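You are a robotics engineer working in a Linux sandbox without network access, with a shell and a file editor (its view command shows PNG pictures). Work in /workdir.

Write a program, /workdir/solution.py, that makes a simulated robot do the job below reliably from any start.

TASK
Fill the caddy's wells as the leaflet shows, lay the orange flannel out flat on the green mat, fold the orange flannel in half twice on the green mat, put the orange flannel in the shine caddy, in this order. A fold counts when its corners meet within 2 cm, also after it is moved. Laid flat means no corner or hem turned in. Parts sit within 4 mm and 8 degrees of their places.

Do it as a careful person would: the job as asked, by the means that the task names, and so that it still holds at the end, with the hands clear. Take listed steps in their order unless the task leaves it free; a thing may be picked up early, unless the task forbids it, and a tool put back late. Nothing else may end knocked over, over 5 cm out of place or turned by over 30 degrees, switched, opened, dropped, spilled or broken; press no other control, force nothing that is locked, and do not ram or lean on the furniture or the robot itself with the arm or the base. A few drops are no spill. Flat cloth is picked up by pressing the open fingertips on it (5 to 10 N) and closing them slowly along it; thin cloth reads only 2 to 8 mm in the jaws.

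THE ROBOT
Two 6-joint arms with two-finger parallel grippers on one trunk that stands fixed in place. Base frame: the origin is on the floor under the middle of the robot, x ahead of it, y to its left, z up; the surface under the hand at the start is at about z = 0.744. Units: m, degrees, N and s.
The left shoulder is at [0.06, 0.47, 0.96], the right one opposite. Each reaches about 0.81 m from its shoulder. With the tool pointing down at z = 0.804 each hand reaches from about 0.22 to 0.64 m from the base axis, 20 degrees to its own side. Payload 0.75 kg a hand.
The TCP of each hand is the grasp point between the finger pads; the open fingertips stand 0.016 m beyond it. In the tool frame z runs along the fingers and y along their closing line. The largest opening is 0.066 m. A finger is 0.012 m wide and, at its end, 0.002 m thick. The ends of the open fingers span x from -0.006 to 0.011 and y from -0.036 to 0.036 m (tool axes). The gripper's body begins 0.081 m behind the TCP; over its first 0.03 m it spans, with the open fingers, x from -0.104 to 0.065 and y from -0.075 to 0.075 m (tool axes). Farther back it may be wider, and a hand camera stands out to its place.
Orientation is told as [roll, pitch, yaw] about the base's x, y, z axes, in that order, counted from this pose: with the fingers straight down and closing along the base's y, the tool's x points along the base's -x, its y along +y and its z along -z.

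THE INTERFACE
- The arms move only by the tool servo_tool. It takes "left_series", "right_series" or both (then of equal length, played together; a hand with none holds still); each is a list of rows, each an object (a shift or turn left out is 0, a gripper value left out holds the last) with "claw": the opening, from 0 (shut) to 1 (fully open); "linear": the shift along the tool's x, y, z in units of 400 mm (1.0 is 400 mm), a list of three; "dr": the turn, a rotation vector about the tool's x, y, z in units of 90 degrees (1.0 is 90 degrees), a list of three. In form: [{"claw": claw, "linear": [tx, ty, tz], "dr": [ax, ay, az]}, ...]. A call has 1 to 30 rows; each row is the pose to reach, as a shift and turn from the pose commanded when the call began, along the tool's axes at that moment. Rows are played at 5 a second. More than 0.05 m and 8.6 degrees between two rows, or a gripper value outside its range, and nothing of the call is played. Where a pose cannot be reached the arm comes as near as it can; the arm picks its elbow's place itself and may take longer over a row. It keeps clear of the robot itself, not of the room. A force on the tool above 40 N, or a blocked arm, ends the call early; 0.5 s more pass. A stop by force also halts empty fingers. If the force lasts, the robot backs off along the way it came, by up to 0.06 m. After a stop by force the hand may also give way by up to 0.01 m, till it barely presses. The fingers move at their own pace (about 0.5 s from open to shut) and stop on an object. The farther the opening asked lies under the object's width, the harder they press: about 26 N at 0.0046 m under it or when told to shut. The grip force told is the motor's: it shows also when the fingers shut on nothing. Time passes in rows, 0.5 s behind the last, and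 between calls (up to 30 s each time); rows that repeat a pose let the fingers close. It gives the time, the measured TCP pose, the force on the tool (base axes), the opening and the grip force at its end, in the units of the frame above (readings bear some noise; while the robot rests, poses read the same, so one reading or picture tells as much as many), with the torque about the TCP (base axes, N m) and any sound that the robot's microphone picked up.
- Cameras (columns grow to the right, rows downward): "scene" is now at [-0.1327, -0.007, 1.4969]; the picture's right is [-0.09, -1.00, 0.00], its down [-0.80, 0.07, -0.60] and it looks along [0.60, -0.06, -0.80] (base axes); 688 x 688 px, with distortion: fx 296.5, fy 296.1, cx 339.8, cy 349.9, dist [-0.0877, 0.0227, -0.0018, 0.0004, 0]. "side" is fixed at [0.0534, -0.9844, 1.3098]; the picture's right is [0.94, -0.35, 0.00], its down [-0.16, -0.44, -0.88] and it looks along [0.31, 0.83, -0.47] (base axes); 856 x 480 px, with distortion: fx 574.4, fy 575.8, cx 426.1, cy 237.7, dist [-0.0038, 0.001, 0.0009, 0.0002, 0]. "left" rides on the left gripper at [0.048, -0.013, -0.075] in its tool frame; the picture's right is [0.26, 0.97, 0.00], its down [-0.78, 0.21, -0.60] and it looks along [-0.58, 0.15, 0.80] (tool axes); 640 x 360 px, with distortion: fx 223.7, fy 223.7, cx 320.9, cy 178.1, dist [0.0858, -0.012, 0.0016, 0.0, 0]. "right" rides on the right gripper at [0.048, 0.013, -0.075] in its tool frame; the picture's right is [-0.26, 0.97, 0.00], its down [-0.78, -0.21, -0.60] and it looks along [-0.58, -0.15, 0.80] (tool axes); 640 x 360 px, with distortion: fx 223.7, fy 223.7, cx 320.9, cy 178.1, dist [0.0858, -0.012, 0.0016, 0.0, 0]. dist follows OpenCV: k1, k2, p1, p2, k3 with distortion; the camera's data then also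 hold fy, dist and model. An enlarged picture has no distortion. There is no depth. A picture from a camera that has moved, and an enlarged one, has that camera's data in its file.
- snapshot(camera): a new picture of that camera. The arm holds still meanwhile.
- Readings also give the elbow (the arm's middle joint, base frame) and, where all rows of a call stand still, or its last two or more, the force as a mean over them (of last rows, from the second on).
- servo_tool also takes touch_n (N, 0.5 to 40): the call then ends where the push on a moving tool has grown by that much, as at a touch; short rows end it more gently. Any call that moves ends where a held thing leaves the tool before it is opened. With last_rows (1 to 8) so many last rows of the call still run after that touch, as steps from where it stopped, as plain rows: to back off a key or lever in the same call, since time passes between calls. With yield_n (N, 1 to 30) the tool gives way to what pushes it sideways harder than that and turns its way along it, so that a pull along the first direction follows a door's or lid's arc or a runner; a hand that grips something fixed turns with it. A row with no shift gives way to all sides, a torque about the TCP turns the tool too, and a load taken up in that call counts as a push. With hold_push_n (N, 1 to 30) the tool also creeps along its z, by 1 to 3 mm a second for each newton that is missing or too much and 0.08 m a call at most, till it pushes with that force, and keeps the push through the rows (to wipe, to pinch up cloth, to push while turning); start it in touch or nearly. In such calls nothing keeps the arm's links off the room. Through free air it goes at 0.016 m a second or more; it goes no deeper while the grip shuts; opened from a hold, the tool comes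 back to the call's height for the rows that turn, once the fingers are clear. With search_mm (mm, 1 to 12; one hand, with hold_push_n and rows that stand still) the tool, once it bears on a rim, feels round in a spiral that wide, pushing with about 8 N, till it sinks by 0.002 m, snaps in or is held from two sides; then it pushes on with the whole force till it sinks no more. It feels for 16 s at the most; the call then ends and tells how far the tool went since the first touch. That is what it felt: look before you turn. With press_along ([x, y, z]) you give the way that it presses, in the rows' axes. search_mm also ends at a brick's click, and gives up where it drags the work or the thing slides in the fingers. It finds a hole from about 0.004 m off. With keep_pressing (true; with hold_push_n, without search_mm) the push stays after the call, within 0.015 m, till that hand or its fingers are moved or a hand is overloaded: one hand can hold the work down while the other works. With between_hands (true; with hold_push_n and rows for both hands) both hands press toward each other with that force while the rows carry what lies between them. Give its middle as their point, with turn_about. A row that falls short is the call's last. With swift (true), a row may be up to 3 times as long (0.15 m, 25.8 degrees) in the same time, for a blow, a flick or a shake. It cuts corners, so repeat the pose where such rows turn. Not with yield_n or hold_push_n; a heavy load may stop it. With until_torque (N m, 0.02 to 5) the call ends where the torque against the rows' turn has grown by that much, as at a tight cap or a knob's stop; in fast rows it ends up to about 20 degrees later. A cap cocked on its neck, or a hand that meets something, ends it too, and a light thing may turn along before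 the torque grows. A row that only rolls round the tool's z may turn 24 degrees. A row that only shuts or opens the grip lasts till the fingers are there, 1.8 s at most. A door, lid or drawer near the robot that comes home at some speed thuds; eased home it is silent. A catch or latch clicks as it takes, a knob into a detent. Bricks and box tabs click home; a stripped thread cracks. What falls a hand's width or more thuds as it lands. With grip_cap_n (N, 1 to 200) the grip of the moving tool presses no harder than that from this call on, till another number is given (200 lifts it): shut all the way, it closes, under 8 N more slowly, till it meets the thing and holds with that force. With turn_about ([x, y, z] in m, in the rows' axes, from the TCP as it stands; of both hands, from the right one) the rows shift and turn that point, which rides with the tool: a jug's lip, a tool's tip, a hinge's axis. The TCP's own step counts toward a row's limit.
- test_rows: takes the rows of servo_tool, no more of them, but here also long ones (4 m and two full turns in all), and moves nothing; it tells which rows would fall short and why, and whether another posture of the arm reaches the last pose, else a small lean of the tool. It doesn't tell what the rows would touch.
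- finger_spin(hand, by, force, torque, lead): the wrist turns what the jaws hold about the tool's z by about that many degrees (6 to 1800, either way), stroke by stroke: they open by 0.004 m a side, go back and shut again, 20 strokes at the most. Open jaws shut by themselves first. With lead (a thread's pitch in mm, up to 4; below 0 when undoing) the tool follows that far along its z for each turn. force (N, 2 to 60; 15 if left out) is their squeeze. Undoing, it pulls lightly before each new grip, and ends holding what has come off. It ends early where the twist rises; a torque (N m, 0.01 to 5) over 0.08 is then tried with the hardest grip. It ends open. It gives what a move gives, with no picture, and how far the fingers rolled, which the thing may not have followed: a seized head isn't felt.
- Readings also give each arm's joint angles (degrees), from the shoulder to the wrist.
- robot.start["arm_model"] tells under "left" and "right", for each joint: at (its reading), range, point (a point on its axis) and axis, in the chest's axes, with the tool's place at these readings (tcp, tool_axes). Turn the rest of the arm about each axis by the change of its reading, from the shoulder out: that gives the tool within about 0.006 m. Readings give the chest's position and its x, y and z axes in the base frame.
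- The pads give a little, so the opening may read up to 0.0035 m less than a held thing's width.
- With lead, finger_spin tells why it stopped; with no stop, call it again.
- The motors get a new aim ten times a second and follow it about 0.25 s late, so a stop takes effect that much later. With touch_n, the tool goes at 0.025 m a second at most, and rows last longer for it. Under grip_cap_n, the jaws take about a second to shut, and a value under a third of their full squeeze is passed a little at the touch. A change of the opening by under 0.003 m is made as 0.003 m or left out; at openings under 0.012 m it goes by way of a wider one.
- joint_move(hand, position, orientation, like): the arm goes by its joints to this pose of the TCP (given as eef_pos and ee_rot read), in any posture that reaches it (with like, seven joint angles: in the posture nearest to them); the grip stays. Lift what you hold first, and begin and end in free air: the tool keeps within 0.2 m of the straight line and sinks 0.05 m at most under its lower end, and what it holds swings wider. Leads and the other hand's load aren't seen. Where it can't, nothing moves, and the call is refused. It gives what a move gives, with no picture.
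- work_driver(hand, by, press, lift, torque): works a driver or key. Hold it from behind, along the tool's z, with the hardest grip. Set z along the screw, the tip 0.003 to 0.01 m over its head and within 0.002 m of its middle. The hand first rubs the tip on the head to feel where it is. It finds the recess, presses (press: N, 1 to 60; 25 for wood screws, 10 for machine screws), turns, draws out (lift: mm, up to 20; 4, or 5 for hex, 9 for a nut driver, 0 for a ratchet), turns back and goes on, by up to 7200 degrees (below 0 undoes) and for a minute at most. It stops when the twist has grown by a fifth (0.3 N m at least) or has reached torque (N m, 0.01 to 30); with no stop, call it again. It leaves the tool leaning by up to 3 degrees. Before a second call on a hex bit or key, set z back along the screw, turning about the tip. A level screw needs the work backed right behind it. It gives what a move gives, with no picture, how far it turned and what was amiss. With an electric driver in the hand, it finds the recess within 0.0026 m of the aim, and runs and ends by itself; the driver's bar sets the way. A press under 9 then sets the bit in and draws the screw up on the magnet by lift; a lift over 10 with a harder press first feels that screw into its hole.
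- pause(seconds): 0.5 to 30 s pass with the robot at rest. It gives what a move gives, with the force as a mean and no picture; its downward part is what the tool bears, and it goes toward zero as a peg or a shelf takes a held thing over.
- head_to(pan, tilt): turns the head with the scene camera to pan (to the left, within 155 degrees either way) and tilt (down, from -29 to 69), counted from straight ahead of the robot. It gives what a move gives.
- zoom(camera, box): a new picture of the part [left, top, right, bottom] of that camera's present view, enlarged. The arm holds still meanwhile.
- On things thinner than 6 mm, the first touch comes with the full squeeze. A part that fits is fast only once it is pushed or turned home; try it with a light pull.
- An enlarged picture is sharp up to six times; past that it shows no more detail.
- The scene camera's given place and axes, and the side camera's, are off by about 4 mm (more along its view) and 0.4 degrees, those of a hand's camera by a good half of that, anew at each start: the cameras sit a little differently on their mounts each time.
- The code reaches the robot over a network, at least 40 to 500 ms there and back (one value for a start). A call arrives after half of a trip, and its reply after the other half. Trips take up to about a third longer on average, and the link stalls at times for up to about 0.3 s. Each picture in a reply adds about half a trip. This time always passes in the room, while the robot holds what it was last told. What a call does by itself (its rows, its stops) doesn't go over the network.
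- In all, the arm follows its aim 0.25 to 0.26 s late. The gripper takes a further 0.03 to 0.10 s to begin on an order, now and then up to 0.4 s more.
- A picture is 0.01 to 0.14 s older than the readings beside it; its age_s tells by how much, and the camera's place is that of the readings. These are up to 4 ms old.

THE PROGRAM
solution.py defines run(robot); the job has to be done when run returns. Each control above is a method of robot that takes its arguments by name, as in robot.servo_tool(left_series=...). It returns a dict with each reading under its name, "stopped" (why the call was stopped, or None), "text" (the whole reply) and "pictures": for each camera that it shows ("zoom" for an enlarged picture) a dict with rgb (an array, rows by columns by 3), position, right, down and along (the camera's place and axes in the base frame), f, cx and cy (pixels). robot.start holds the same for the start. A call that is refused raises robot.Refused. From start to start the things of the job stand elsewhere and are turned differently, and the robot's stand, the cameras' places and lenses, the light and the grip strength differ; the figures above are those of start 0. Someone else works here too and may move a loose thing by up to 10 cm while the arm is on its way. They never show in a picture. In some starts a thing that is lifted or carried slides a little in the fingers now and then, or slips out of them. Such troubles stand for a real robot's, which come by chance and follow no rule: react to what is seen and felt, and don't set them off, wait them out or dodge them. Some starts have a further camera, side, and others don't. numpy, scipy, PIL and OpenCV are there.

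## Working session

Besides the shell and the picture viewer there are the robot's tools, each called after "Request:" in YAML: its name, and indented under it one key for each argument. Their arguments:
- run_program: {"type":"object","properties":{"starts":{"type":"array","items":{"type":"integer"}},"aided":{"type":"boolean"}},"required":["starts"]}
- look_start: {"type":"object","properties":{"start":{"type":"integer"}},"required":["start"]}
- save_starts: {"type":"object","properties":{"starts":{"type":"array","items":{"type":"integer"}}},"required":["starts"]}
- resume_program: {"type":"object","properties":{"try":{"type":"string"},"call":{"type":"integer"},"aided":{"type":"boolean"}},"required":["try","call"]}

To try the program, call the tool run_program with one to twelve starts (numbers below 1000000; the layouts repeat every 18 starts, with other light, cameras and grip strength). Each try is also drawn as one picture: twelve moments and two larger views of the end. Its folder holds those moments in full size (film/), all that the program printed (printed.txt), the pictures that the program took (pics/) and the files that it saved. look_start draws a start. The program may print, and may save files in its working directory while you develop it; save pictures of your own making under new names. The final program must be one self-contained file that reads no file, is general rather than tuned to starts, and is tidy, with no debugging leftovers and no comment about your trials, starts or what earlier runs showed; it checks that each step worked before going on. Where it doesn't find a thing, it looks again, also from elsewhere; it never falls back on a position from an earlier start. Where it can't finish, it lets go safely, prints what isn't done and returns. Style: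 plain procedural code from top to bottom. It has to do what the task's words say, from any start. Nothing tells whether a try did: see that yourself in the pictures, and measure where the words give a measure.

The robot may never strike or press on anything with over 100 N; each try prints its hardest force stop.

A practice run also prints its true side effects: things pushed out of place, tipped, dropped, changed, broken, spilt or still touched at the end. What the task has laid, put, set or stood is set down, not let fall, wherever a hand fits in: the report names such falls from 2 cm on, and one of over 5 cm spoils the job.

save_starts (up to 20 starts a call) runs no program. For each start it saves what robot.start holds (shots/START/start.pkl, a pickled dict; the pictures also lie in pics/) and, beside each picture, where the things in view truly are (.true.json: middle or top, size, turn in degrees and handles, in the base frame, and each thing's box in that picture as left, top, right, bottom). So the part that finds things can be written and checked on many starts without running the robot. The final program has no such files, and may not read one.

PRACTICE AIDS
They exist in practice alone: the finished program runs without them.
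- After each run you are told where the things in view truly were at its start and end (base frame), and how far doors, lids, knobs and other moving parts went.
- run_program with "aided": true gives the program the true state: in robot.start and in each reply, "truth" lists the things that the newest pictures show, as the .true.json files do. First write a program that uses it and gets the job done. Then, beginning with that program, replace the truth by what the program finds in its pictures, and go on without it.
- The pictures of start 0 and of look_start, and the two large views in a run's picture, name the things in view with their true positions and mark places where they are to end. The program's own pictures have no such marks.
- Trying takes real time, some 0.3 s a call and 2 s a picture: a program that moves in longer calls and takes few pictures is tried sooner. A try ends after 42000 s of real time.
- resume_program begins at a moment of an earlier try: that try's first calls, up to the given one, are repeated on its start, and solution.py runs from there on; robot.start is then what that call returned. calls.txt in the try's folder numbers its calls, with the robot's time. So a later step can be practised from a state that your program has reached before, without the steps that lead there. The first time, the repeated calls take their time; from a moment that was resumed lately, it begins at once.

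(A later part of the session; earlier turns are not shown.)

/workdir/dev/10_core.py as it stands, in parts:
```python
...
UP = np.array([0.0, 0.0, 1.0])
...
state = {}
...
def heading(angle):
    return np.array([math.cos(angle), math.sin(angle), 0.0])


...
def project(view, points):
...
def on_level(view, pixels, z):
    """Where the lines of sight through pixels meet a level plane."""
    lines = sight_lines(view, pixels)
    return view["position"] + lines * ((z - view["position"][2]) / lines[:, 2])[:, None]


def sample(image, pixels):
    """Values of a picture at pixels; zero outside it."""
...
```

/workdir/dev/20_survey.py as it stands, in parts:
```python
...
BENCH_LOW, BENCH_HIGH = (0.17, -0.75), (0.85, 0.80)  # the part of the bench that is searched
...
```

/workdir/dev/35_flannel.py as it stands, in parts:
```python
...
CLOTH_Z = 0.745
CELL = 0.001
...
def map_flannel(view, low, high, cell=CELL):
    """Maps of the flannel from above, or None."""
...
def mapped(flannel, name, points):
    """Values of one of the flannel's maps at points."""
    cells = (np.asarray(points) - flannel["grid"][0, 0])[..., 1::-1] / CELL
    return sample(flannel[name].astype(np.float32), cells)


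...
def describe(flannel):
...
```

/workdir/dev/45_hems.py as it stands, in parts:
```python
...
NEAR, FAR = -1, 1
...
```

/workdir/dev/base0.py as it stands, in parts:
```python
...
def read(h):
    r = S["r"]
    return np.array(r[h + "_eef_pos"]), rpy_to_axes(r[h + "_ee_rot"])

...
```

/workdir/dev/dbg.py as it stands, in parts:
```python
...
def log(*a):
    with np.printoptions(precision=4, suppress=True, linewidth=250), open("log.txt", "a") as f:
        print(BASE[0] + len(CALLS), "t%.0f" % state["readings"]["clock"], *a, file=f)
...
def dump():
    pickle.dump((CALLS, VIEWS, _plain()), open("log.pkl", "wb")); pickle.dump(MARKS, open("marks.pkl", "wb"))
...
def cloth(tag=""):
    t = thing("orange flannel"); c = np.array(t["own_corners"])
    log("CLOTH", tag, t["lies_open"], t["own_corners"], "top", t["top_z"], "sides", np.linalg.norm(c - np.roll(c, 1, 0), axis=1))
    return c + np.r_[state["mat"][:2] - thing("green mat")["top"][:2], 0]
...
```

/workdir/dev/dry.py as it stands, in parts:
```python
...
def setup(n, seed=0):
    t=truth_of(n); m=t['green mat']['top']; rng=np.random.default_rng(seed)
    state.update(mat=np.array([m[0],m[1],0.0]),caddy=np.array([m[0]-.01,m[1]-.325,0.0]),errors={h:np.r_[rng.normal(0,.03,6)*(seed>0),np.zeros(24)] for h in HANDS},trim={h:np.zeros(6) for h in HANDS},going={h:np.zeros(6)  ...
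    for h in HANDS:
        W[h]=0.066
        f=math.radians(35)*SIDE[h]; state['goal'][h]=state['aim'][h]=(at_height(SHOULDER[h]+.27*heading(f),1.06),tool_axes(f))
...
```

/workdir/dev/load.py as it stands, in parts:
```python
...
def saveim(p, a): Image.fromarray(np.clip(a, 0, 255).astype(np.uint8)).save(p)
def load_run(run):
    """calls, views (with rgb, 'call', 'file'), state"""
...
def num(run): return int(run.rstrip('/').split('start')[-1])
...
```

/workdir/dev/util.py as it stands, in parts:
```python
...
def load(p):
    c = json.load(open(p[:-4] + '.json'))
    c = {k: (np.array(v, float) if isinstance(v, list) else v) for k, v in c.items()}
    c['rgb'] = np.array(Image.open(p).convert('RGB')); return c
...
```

View /workdir/pics/m.png

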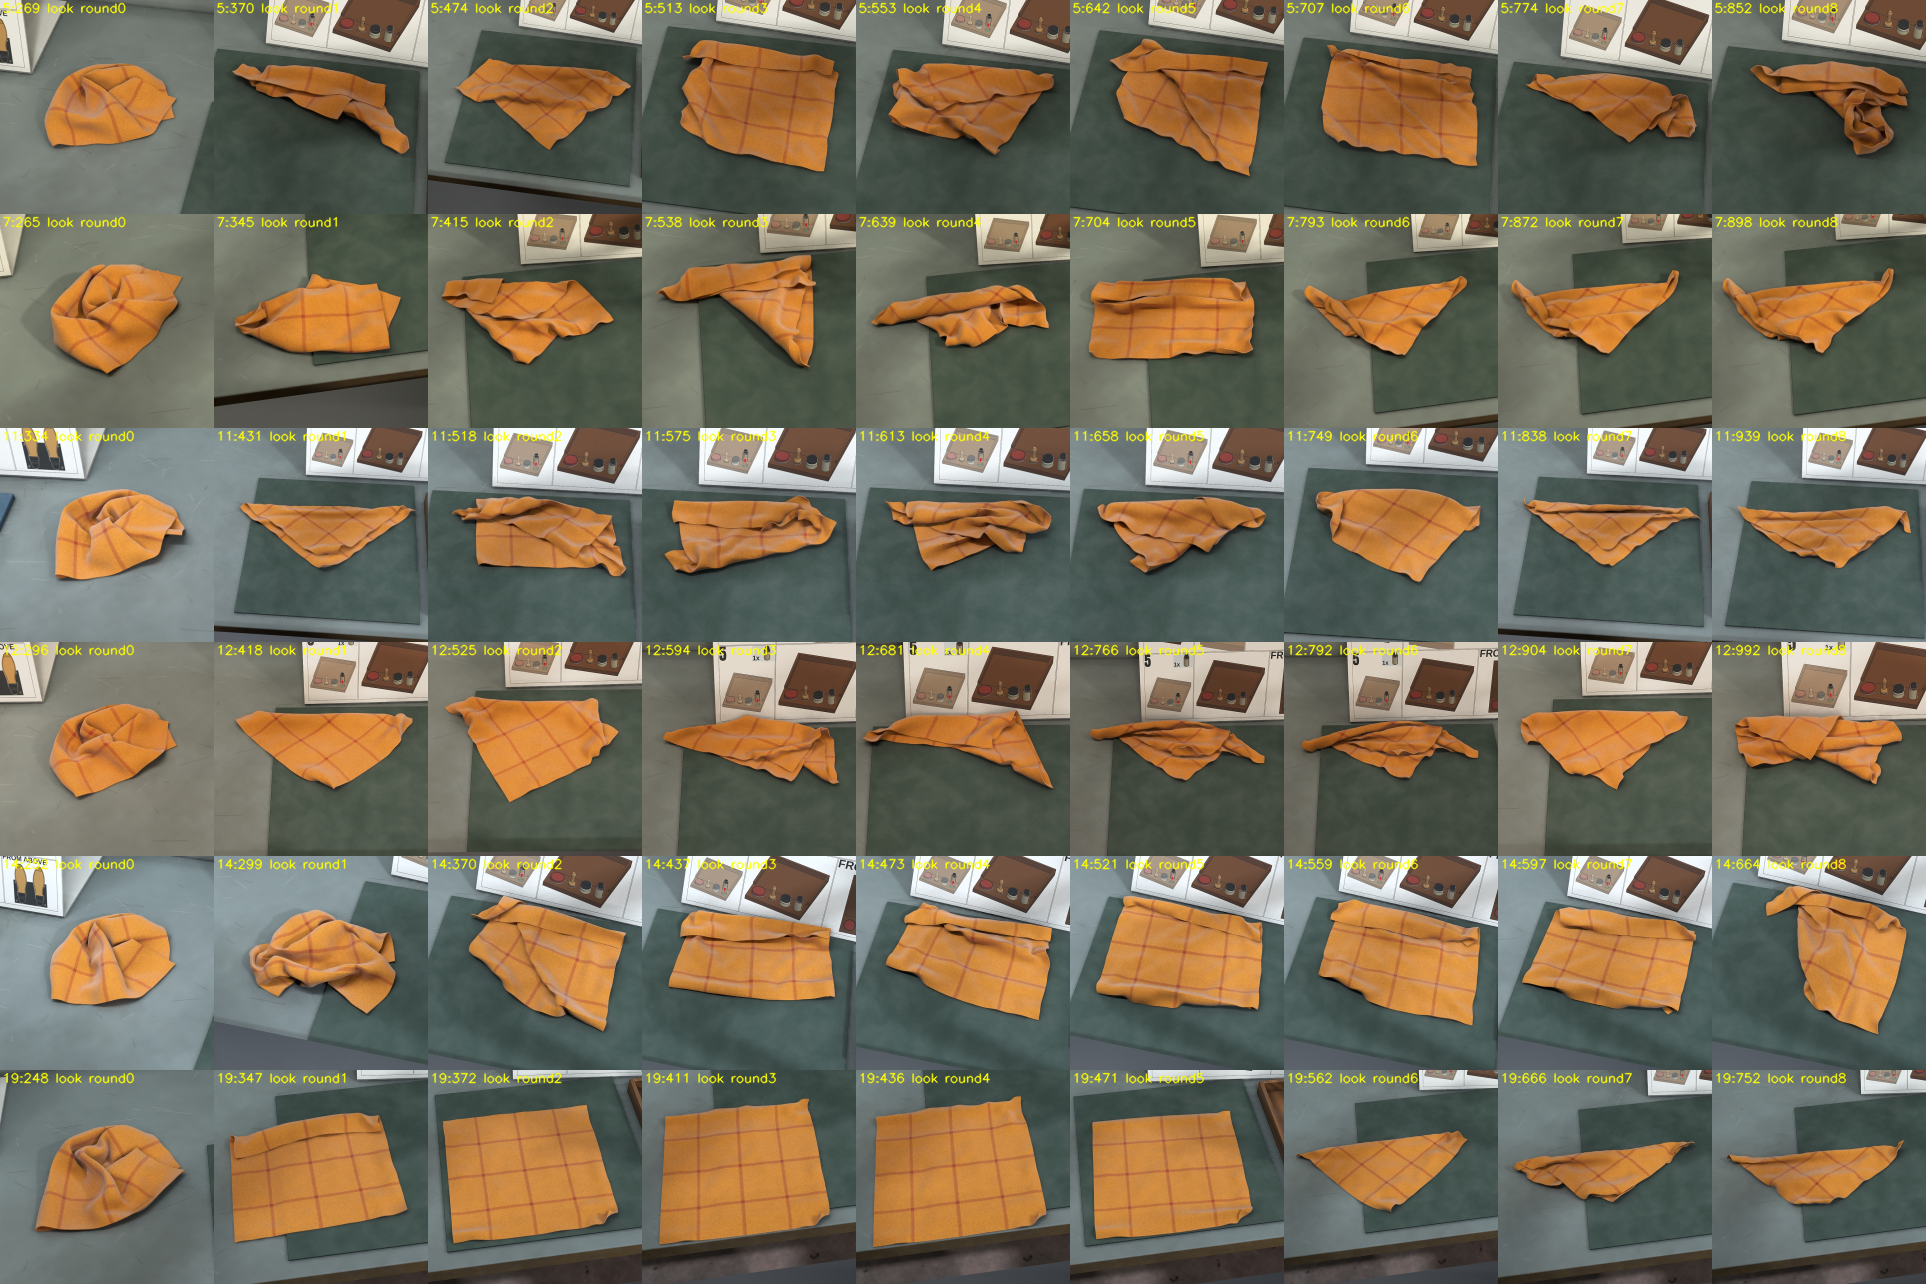

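```bash
cd /workdir
cat dev/load.py; cat > dev/t50.py <<'E'
import re,glob,sys,numpy as np,ast
# one-hand hangs: corner depths below the grip
for run in sorted(glob.glob('runs/072_*')):
    L=open(run+'/log.txt').read().split('\n'); last=None; out=[]
    for i,l in enumerate(L):
        if ' TAKE left' in l or 'RETAKE left' in l: last=l
        if ' TAKE right' in l: last=None
        if 'CLOTH hang' in l and last:
            c=np.array(ast.literal_eval(re.search(r'\[\[.*?\]\]',l)[0])); d=np.sort(1.11-c[:,2])
            out.append('%s th%s c%s d%s'%(l.split()[0],re.search(r'True 0\.00(\d\d)',last)[1] if 'True 0.00' in last else '?',(re.search(r'corner (\S+)',last) or [0,'-'])[1],np.round(d*100).astype(int))); last=None
    print(run[9:],' | '.join(out))
E
python3 dev/t50.py
```

```text
import glob, pickle, json, os, sys
for _f in sorted(glob.glob('/workdir/dev/[1-8][0-9]_*.py')): exec(compile(open(_f).read(), _f, 'exec'))
from PIL import Image
np.set_printoptions(precision=4, suppress=True, linewidth=220)
def saveim(p, a): Image.fromarray(np.clip(a, 0, 255).astype(np.uint8)).save(p)
def load_run(run):
    """calls, views (with rgb, 'call', 'file'), state"""
    calls, views, st = pickle.load(open(run + '/log.pkl', 'rb'))
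    fs = [f for f in sorted(glob.glob(run + '/pics/*.png'), key=lambda f: int(os.path.basename(f).split('_')[0])) if not os.path.basename(f).startswith('000')]
    out = []; fs = fs[len(fs) - len(views):]
    for (k, v), f in zip(views, fs):
        v = dict(v); v['rgb'] = np.array(Image.open(f).convert('RGB')); v['call'] = k; v['file'] = f; v.pop('colours', None); out.append(v)
    assert len(fs) == len(views), (len(fs), len(views))
    return calls, out, st
def truth_of(start):
    return {t['name']: t for t in json.load(open(f'/workdir/shots/{start % 18}/pics/000_scene.true.json'))['things']}
def num(run): return int(run.rstrip('/').split('start')[-1])
def tool_view(v):
    return placed(v, v['mount'][0], v['mount'][1])
def replay_aims(calls):
    """commanded pose per hand after each call (valid while no stops)"""
    aim={}; out=[]
    for name,args,rep in calls:
        if name=='joint_move':
            aim[args['hand']]=(np.array(args['position']),Rotation.from_euler('xyz',args['orientation'],degrees=True).as_matrix()@FINGERS_DOWN)
        if name=='servo_tool':
            for h in HANDS:
                if h+'_series' in args and h in aim:
                    r=args[h+'_series'][-1]; p,R=aim[h]
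                    aim[h]=(p+R@np.array(r.get('linear',[0,0,0]))*.4, R@turn(np.array(r.get('dr',[0,0,0]))*math.pi/2))
                    if rep['stopped'] or 'hold_push_n' in args: aim.pop(h)
        out.append(dict(aim))
    return out
def rep_pose(rep,h):
    return np.array(rep[h+'_eef_pos']),Rotation.from_euler('xyz',rep[h+'_ee_rot'],degrees=True).as_matrix()@FINGERS_DOWN
def jac(h,q):
    p,R=pose_of(h,q); J=np.zeros((6,6))
    for i in range(6):
        p2,R2=pose_of(h,q+np.eye(6)[i]*1e-5); J[:3,i]=(p2-p)/1e-5; J[3:,i]=turn_between(R,R2)/1e-5
    return J
start1 223 th24 c0.03 d[ 1 20 24 32] | 244 th27 c0.70 d[ 1 24 24 34] | 576 th35 c0.68 d[ 2 17 17 27]
start11 312 th31 c0.19 d[ 6 13 18 23] | 334 th28 c0.14 d[ 1 18 19 29] | 403 th33 c0.29 d[ 1 16 17 30] | 424 th38 c0.19 d[ 0 17 22 30] | 498 th27 c0.40 d[ 3 11 13 18] | 580 th24 c0.45 d[ 1 13 15 18] | 625 th33 c0.16 d[ 0 17 17 19] | 646 th28 c0.30 d[-1 20 20 29] | 716 th27 c0.25 d[-1 23 23 33] | 737 th37 c0.12 d[ 1 13 18 27] | 804 th29 c0.17 d[ 1 18 21 30] | 825 th26 c0.48 d[ 1 18 20 30] | 906 th27 c0.27 d[ 0 17 18 31] | 927 th38 c0.03 d[ 2 16 18 29]
start12 285 th26 c0.15 d[ 3 20 22 30] | 307 th25 c0.51 d[ 1 22 23 33] | 399 th27 c0.05 d[ 0 19 20 29] | 421 th27 c0.32 d[ 0 18 21 30] | 491 th27 c0.90 d[ 2 18 19 29] | 559 th28 c0.27 d[ 1 18 19 30] | 578 th33 c0.26 d[ 2 14 17 29] | 645 th41 c0.03 d[ 1 15 17 29] | 666 th43 c0.13 d[ 1 15 17 28] | 766 th26 c0.36 d[ 2 20 20 28] | 797 th25 c0.08 d[ 3 15 21 25] | 868 th31 c0.64 d[ 2  4 15 18] | 891 th28 c0.23 d[ 7  8 24 26]
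start14 234 th29 c0.34 d[ 0  0 21 25] | 255 th31 c0.19 d[ 5 12 17 21] | 277 th29 c0.84 d[ 0 21 22 31] | 347 th33 c0.37 d[ 0 23 25 37] | 370 th25 c0.39 d[ 4 13 21 27] | 568 th33 c0.47 d[ 2 16 21 29] | 633 th33 c0.48 d[ 1 19 20 32]
start16 237 th24 c0.31 d[ 4 19 20 28] | 269 th27 c0.75 d[ 2 21 22 32] | 351 th27 c0.81 d[ 2 19 20 20]
start19 228 th27 c0.15 d[ 3 20 21 29] | 259 th24 c0.58 d[ 1 21 25 33] | 442 th27 c0.25 d[ 2 18 18 29] | 463 th30 c0.28 d[ 2 18 18 29] | 530 th34 c0.10 d[ 2 16 18 29] | 564 th36 c- d[ 1  9 15 24] | 633 th46 c0.21 d[ 2 12 15 26] | 654 th38 c0.11 d[ 2 16 17 28] | 719 th41 c0.05 d[ 2 14 15 26] | 740 th36 c0.49 d[ 0  9 12 26]
start20 
start22 259 th24 c0.10 d[ 4 20 20 29] | 280 th32 c0.03 d[ 2 10 18 25] | 386 th26 c0.75 d[ 2 21 21 30] | 465 th43 c- d[ 3 10 11 23] | 488 th88 c0.05 d[ 2  8 21 22] | 530 th28 c0.71 d[ 3 20 22 31]
start3 261 th48 c0.39 d[ 1  2 19 24] | 282 th26 c0.09 d[ 7 11 22 22]
start5 247 th32 c0.13 d[ 6 15 22 26] | 279 th43 c0.02 d[ 0 20 22 31] | 344 th30 c0.31 d[-2  3 17 20] | 373 th83 c0.10 d[ 5 12 24 28] | 521 th52 c0.15 d[ 1  7 19 21] | 542 th35 c0.29 d[-3 18 21 32] | 673 th28 c0.69 d[ 2 20 20 32] | 740 th27 c0.51 d[-1 22 23 32] | 818 th22 c0.18 d[ 0 18 22 30] | 839 th25 c0.10 d[ 3 18 23 31]
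start7 246 th31 c0.46 d[ 1 20 21 32] | 319 th21 c0.46 d[ 6 13 22 26] | 397 th36 c0.25 d[ 4 14 20 24] | 429 th30 c0.79 d[ 0 22 22 31] | 503 th33 c0.20 d[ 1 18 20 31] | 524 th79 c0.39 d[ 0 17 17 30] | 669 th27 c0.16 d[ 3 14 18 21] | 688 th35 c0.21 d[ 1 14 17 28] | 863 th88 c0.03 d[ 1  9 14 24] | 884 th29 c0.20 d[ 1 16 20 28]
start9 228 th24 c0.15 d[ 3 21 25 32] | 260 th30 c0.69 d[ 1 22 24 34] | 345 th28 c0.70 d[ 0 24 25 36]
```

```bash
cd /workdir && cat > dev/t51.py <<'E'
exec(open('dev/load.py').read())
ims=[]
for run in sys.argv[2:]:
    calls,views,st=load_run(run)
    for v in views:
        if v.get('tag','')==sys.argv[1]:
            im=cv2.resize(v['rgb'],(640,640),interpolation=cv2.INTER_CUBIC); k=640/v['rgb'].shape[0]
            t=v['truth']; c=np.array(t['orange flannel']['own_corners'])+np.r_[st['mat'][:2]-t['green mat']['top'][:2],0]
            for i,p in enumerate(project(v,c)*k):
                cv2.circle(im,tuple(int(x) for x in p),4,(0,255,255),1,cv2.LINE_AA); cv2.putText(im,'%d z%d'%(i,round(1000*c[i,2]-741)),(int(p[0])+5,int(p[1])+14*(i%2)),0,.45,(0,255,255),1,cv2.LINE_AA)
            im=im[120:540]; cv2.putText(im,str(num(run)),(2,14),0,.5,(255,255,0),1,cv2.LINE_AA); ims.append(im)
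while len(ims)%3: ims.append(ims[0]*0)
saveim('pics/m.png',np.vstack([np.hstack(ims[i:i+3]) for i in range(0,len(ims),3)]))
E
python3 dev/t51.py "look round0" runs/072_start{1,3,5,7,9,11,12,14,16,19,22}; python3 - <<'E'
import json,numpy as np
for n in range(18):
    T={t['name']:t for t in json.load(open(f'/workdir/shots/{n}/pics/000_scene.true.json'))['things']}
    f=T['orange flannel']; m=np.array(f['middle']); c=np.array(f['own_corners'])
    print(n,m[:2],np.round((c-[m[0],m[1],.741])*1000).astype(int).tolist(),'mat',T['green mat']['top'][:2])
E
```

```text
Traceback (most recent call last):
  File "<stdin>", line 4, in <module>
KeyError: 'middle'
```

View /workdir/pics/m.png

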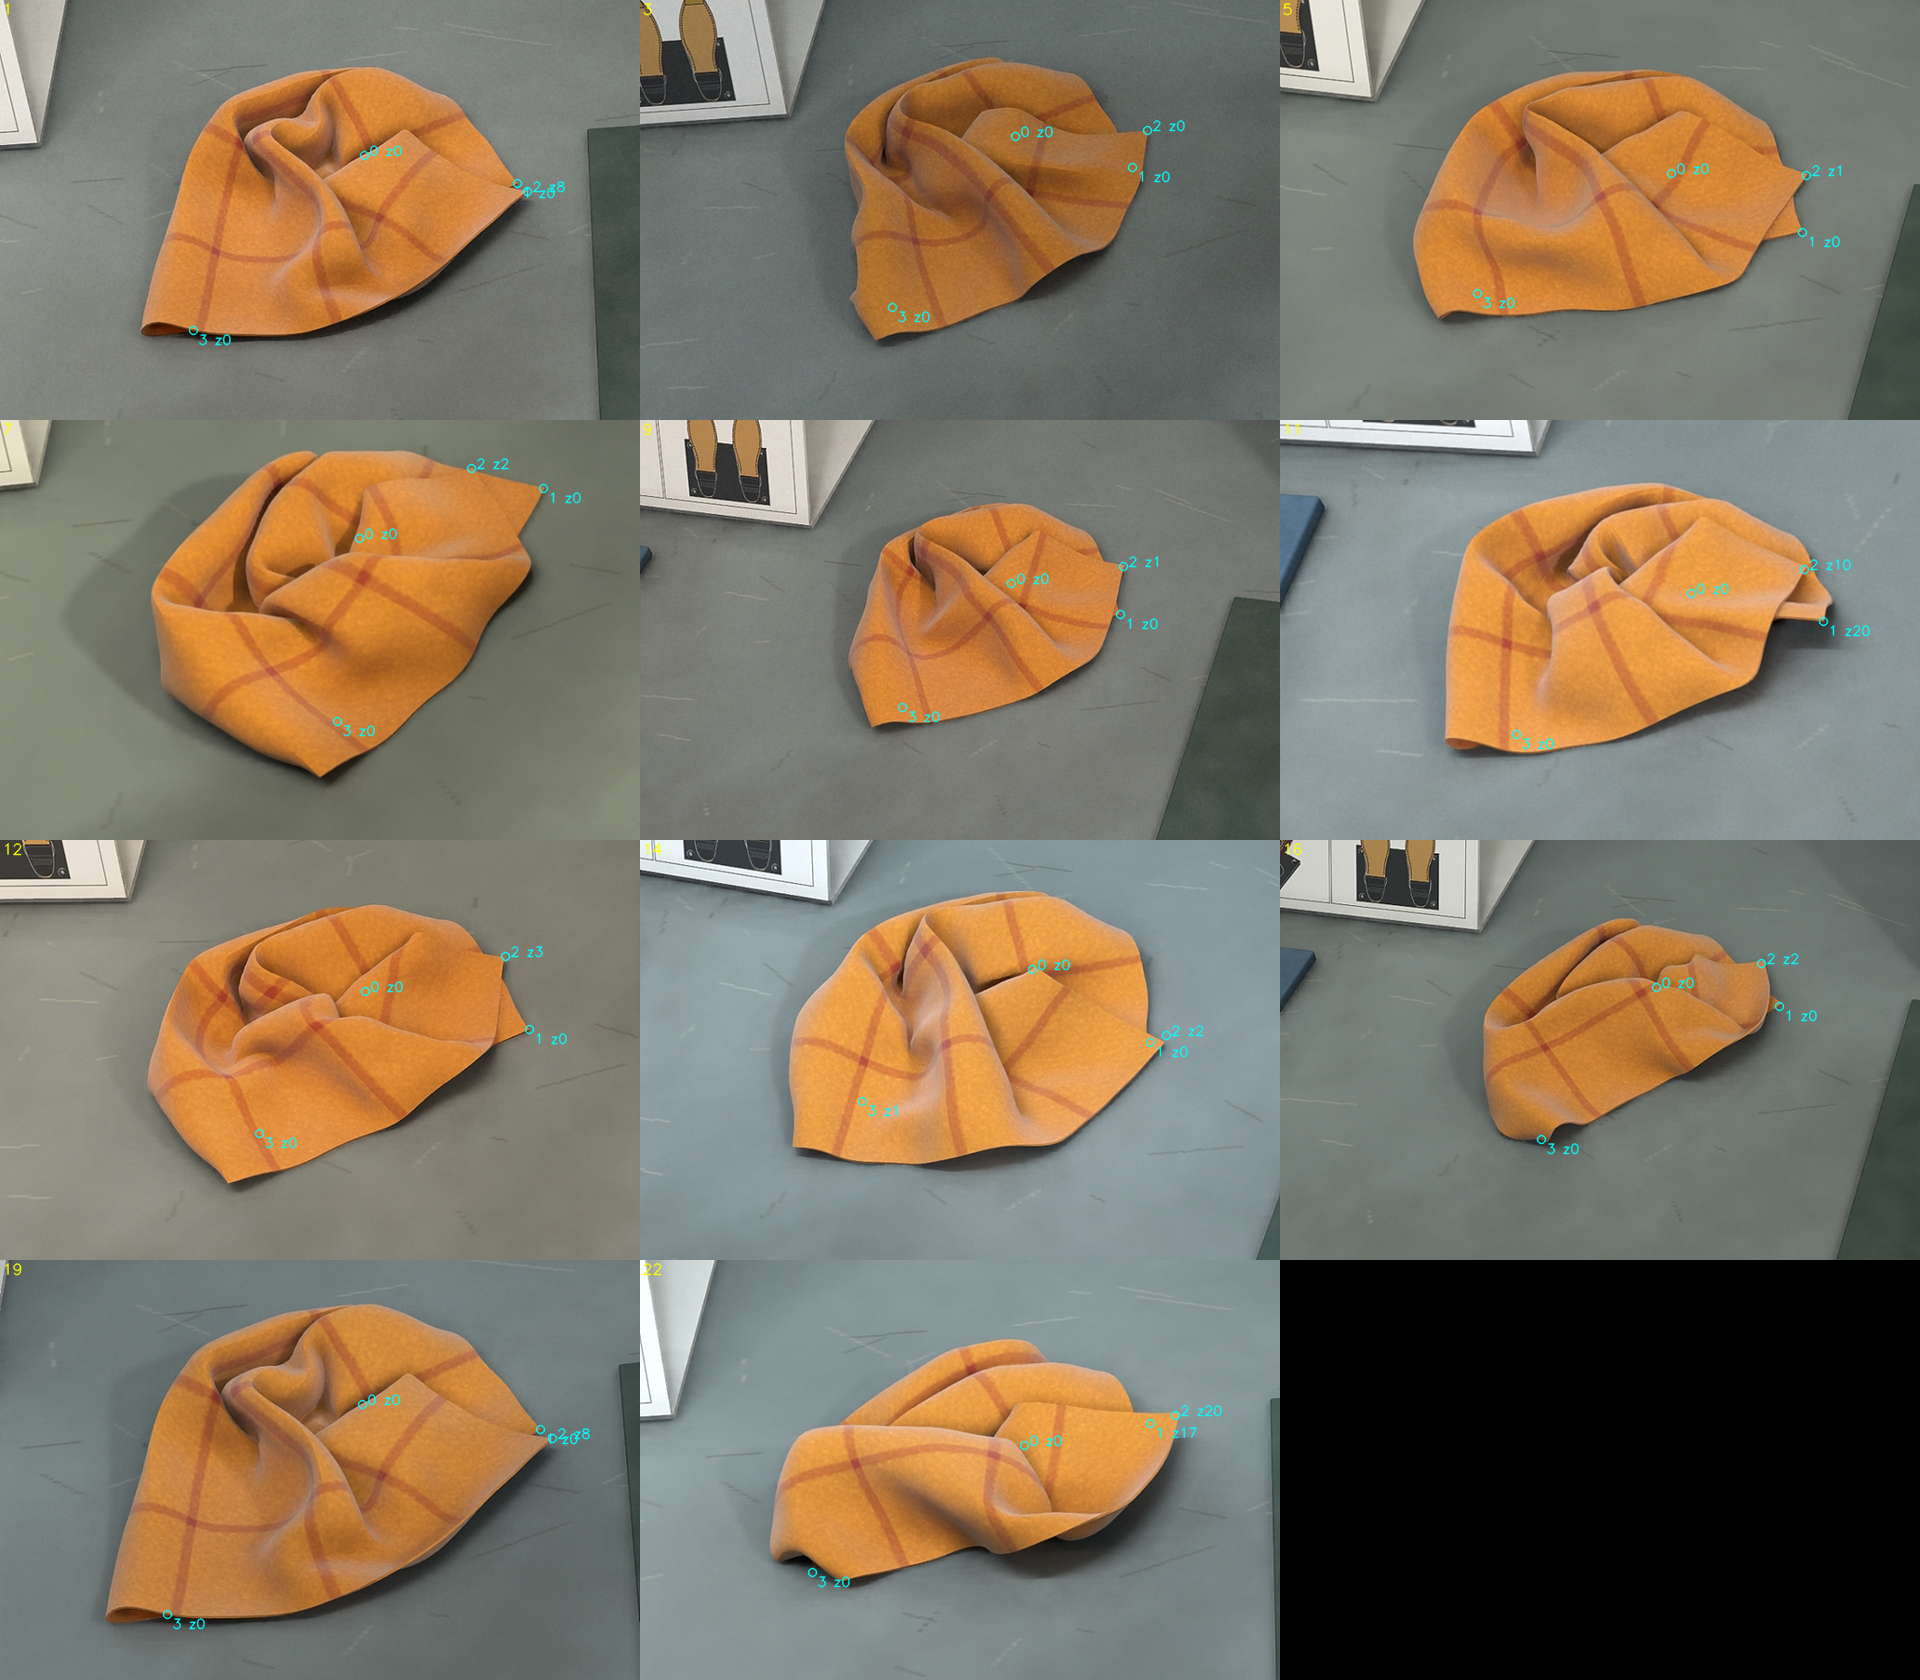

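```bash
cd /workdir
cat > dev/t52.py <<'E'
exec(open('dev/load.py').read())
def flannel_of(v,st):
    state.update({k:st[k] for k in ('mat','caddy','bench')})
    rough=map_flannel(v,BENCH_LOW,BENCH_HIGH,0.003)
    p=rough['grid'][rough['mask']]
    return describe(map_flannel(v,p.min(0)-.025,p.max(0)+.025))
if __name__=='__main__':
    D=[]
    for run in sorted(glob.glob('runs/07[12]_*')):
        calls,views,st=load_run(run)
        for v in views:
            if v.get('tag','').startswith(('look round','look drag')):
                try: f=flannel_of(v,st)
                except Exception as e: print(run,v['tag'],e); continue
                f['rgb']=sample(v['rgb'],project(v,f['grid'])); t=v['truth']
                f['true']=np.array(t['orange flannel']['own_corners'])+np.r_[st['mat'][:2]-t['green mat']['top'][:2],0]
                f['true']=on_level(v,project(v,f['true']),CLOTH_Z)
                for k in ('warmth','stripes','grid'): f[k]=f[k].astype(np.float32)
                D.append((run[5:8],num(run),v['tag'][5:],st['mat'],st['caddy'],f))
    pickle.dump(D,open('/tmp/states.pkl','wb')); print(len(D))
E
python3 dev/t52.py
```

```text
181
```

```bash
cd /workdir && cat > dev/t53.py <<'E'
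exec(open('dev/load.py').read())
def headings(angles):
    return np.stack([np.cos(angles), np.sin(angles), np.zeros_like(angles)], -1)

def stripe_contrast(flannel, starts, ways, reaches):
    """How clearly a stripe runs along each of the rays from starts."""
    points = (starts[..., None, None, :] + reaches[:, None, None] * ways[..., None, None, :]
              + np.array([-0.007, 0.0, 0.007])[:, None] * np.cross(UP, ways)[..., None, None, :])
    redness = np.where(mapped(flannel, "mask", points) > 0.99, mapped(flannel, "stripes", points), np.nan)
    return np.nan_to_num(np.clip(redness[..., 1] - np.fmax(redness[..., 0], redness[..., 2]), -0.03, 0.08)).mean(-1) / 0.08

def crossings(flannel):
    outline = flannel["outline"]
    tangents = gaussian_filter1d(outline, 8, axis=0, order=1, mode="wrap")
    course = np.arctan2(tangents[:, 1], tangents[:, 0])
    slants = np.radians(np.arange(-60, 61, 7.5))
    contrast = stripe_contrast(flannel, outline[:, None], headings(course[:, None] + math.pi / 2 + slants), np.arange(0.003, 0.03, 0.002))
    best = contrast.max(1)
    found = np.flatnonzero((best > 0.4) & (best == maximum_filter1d(best, 25, mode="wrap")))
    return course, [(i, slants[contrast[i].argmax()], best[i]) for i in found]

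def draw(D,fn,cols=8,size=240):
    ims=[]
    for run,n,tag,mat,caddy,f in D:
        state.update(mat=mat,caddy=caddy)
        im=np.ascontiguousarray(f['rgb'][::-1,::-1]); H,W=im.shape[:2]; g0=f['grid'][0,0]
        pad=max(H,W,300); big=np.zeros((pad,pad,3),np.uint8); big[:H,:W]=im; k=size/pad; big=cv2.resize(big,(size,size),interpolation=cv2.INTER_AREA)
        px=lambda p:(int((W-1-(p[1]-g0[1])/CELL)*k),int((H-1-(p[0]-g0[0])/CELL)*k))
        for c in f['true']: cv2.circle(big,px(c),2,(0,255,255),-1)
        txt=fn(f,big,px)
        cv2.putText(big,'%s %d %s %s'%(run[1:],n,tag.replace('round','r'),txt or ''),(2,size-5),0,.4,(255,255,0),1,cv2.LINE_AA); ims.append(big)
    while len(ims)%cols: ims.append(ims[0]*0)
    saveim('pics/m.png',np.vstack([np.hstack(ims[i:i+cols]) for i in range(0,len(ims),cols)]))
def show_cross(f,im,px):
    course,cs=crossings(f)
    for i,s,b in cs:
        p=f['outline'][i]; cv2.line(im,px(p),px(p-0.025*b*heading(course[i]+math.pi/2+s)),(0,255,0) if abs(s)<.45 else (80,80,255),2,cv2.LINE_AA)
if __name__=='__main__':
    D=pickle.load(open('/tmp/states.pkl','rb'))
    draw([d for d in D if d[2]=='round0' and d[0]=='072']+[d for d in D if d[0]=='072' and d[1] in(5,7,14) and d[2]!='round0'][:31],show_cross,7,274)
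E
python3 dev/t53.py
```

```text
(no output)
```

View /workdir/pics/m.png

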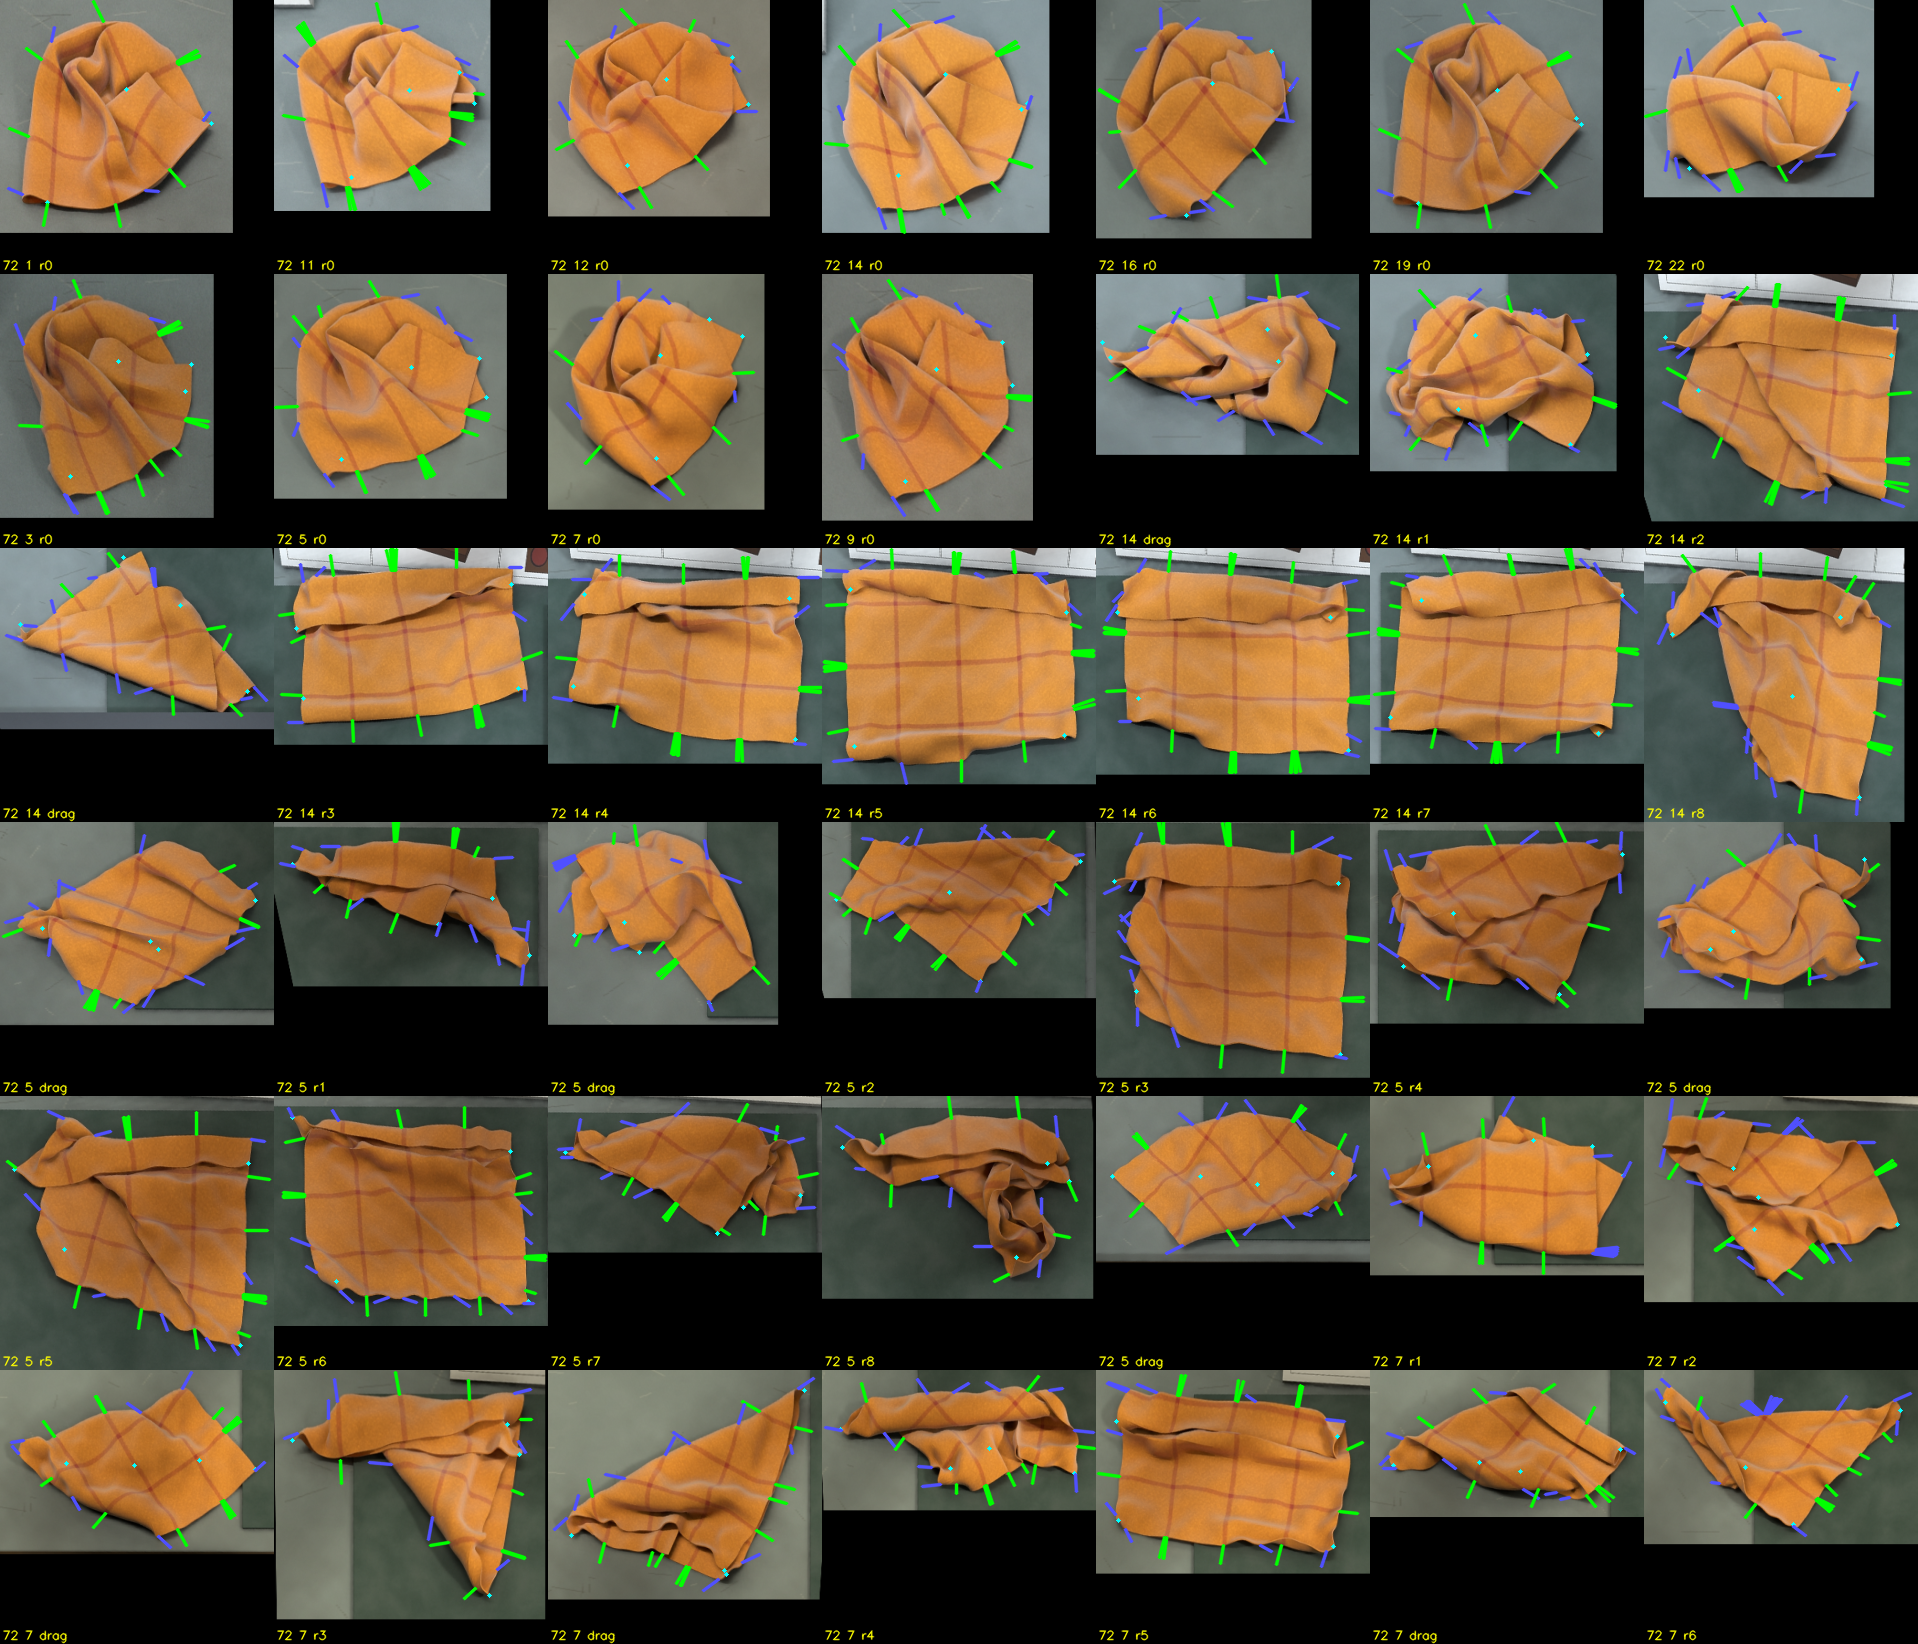

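```bash
cd /workdir && cat > dev/t54.py <<'E'
__name__,_n='x',__name__
exec(open('dev/t53.py').read())
__name__=_n
def stripe_contrast(flannel, starts, ways, reaches):
    """How clearly a stripe runs along each of the rays from starts: about 1 at the most."""
    points = (starts[..., None, None, :] + reaches[:, None, None] * ways[..., None, None, :]
              + np.array([-0.007, 0.0, 0.007])[:, None] * np.cross(UP, ways)[..., None, None, :])
    redness = np.where(mapped(flannel, "mask", points) > 0.99, mapped(flannel, "stripes", points), np.nan)
    return np.nan_to_num(np.clip(redness[..., 1] - redness[..., ::2].max(-1), -0.05, 0.2)).mean(-1) / 0.2

def find_runs(flannel):
    outline = flannel["outline"]
    count = len(outline)
    tangents = gaussian_filter1d(outline, 12, axis=0, order=1, mode="wrap")
    course = np.arctan2(tangents[:, 1], tangents[:, 0])
    slants = np.radians(np.arange(-60, 61, 7.5))
    contrast = stripe_contrast(flannel, outline[:, None], headings(course[:, None] + math.pi / 2 + slants), np.arange(0.004, 0.032, 0.002))
    best = contrast.max(1)
    found = np.flatnonzero((best > 0.25) & (best == maximum_filter1d(best, 31, mode="wrap")))
    return course, [(i, slants[contrast[i].argmax()], best[i]) for i in found]
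crossings=find_runs
if __name__=='__main__':
    D=pickle.load(open('/tmp/states.pkl','rb'))
    draw([d for d in D if d[2]=='round0' and d[0]=='072']+[d for d in D if d[0]=='072' and d[1] in(5,7,14) and d[2]!='round0'][:31],show_cross,7,274)
E
python3 dev/t54.py
```

```text
(no output)
```

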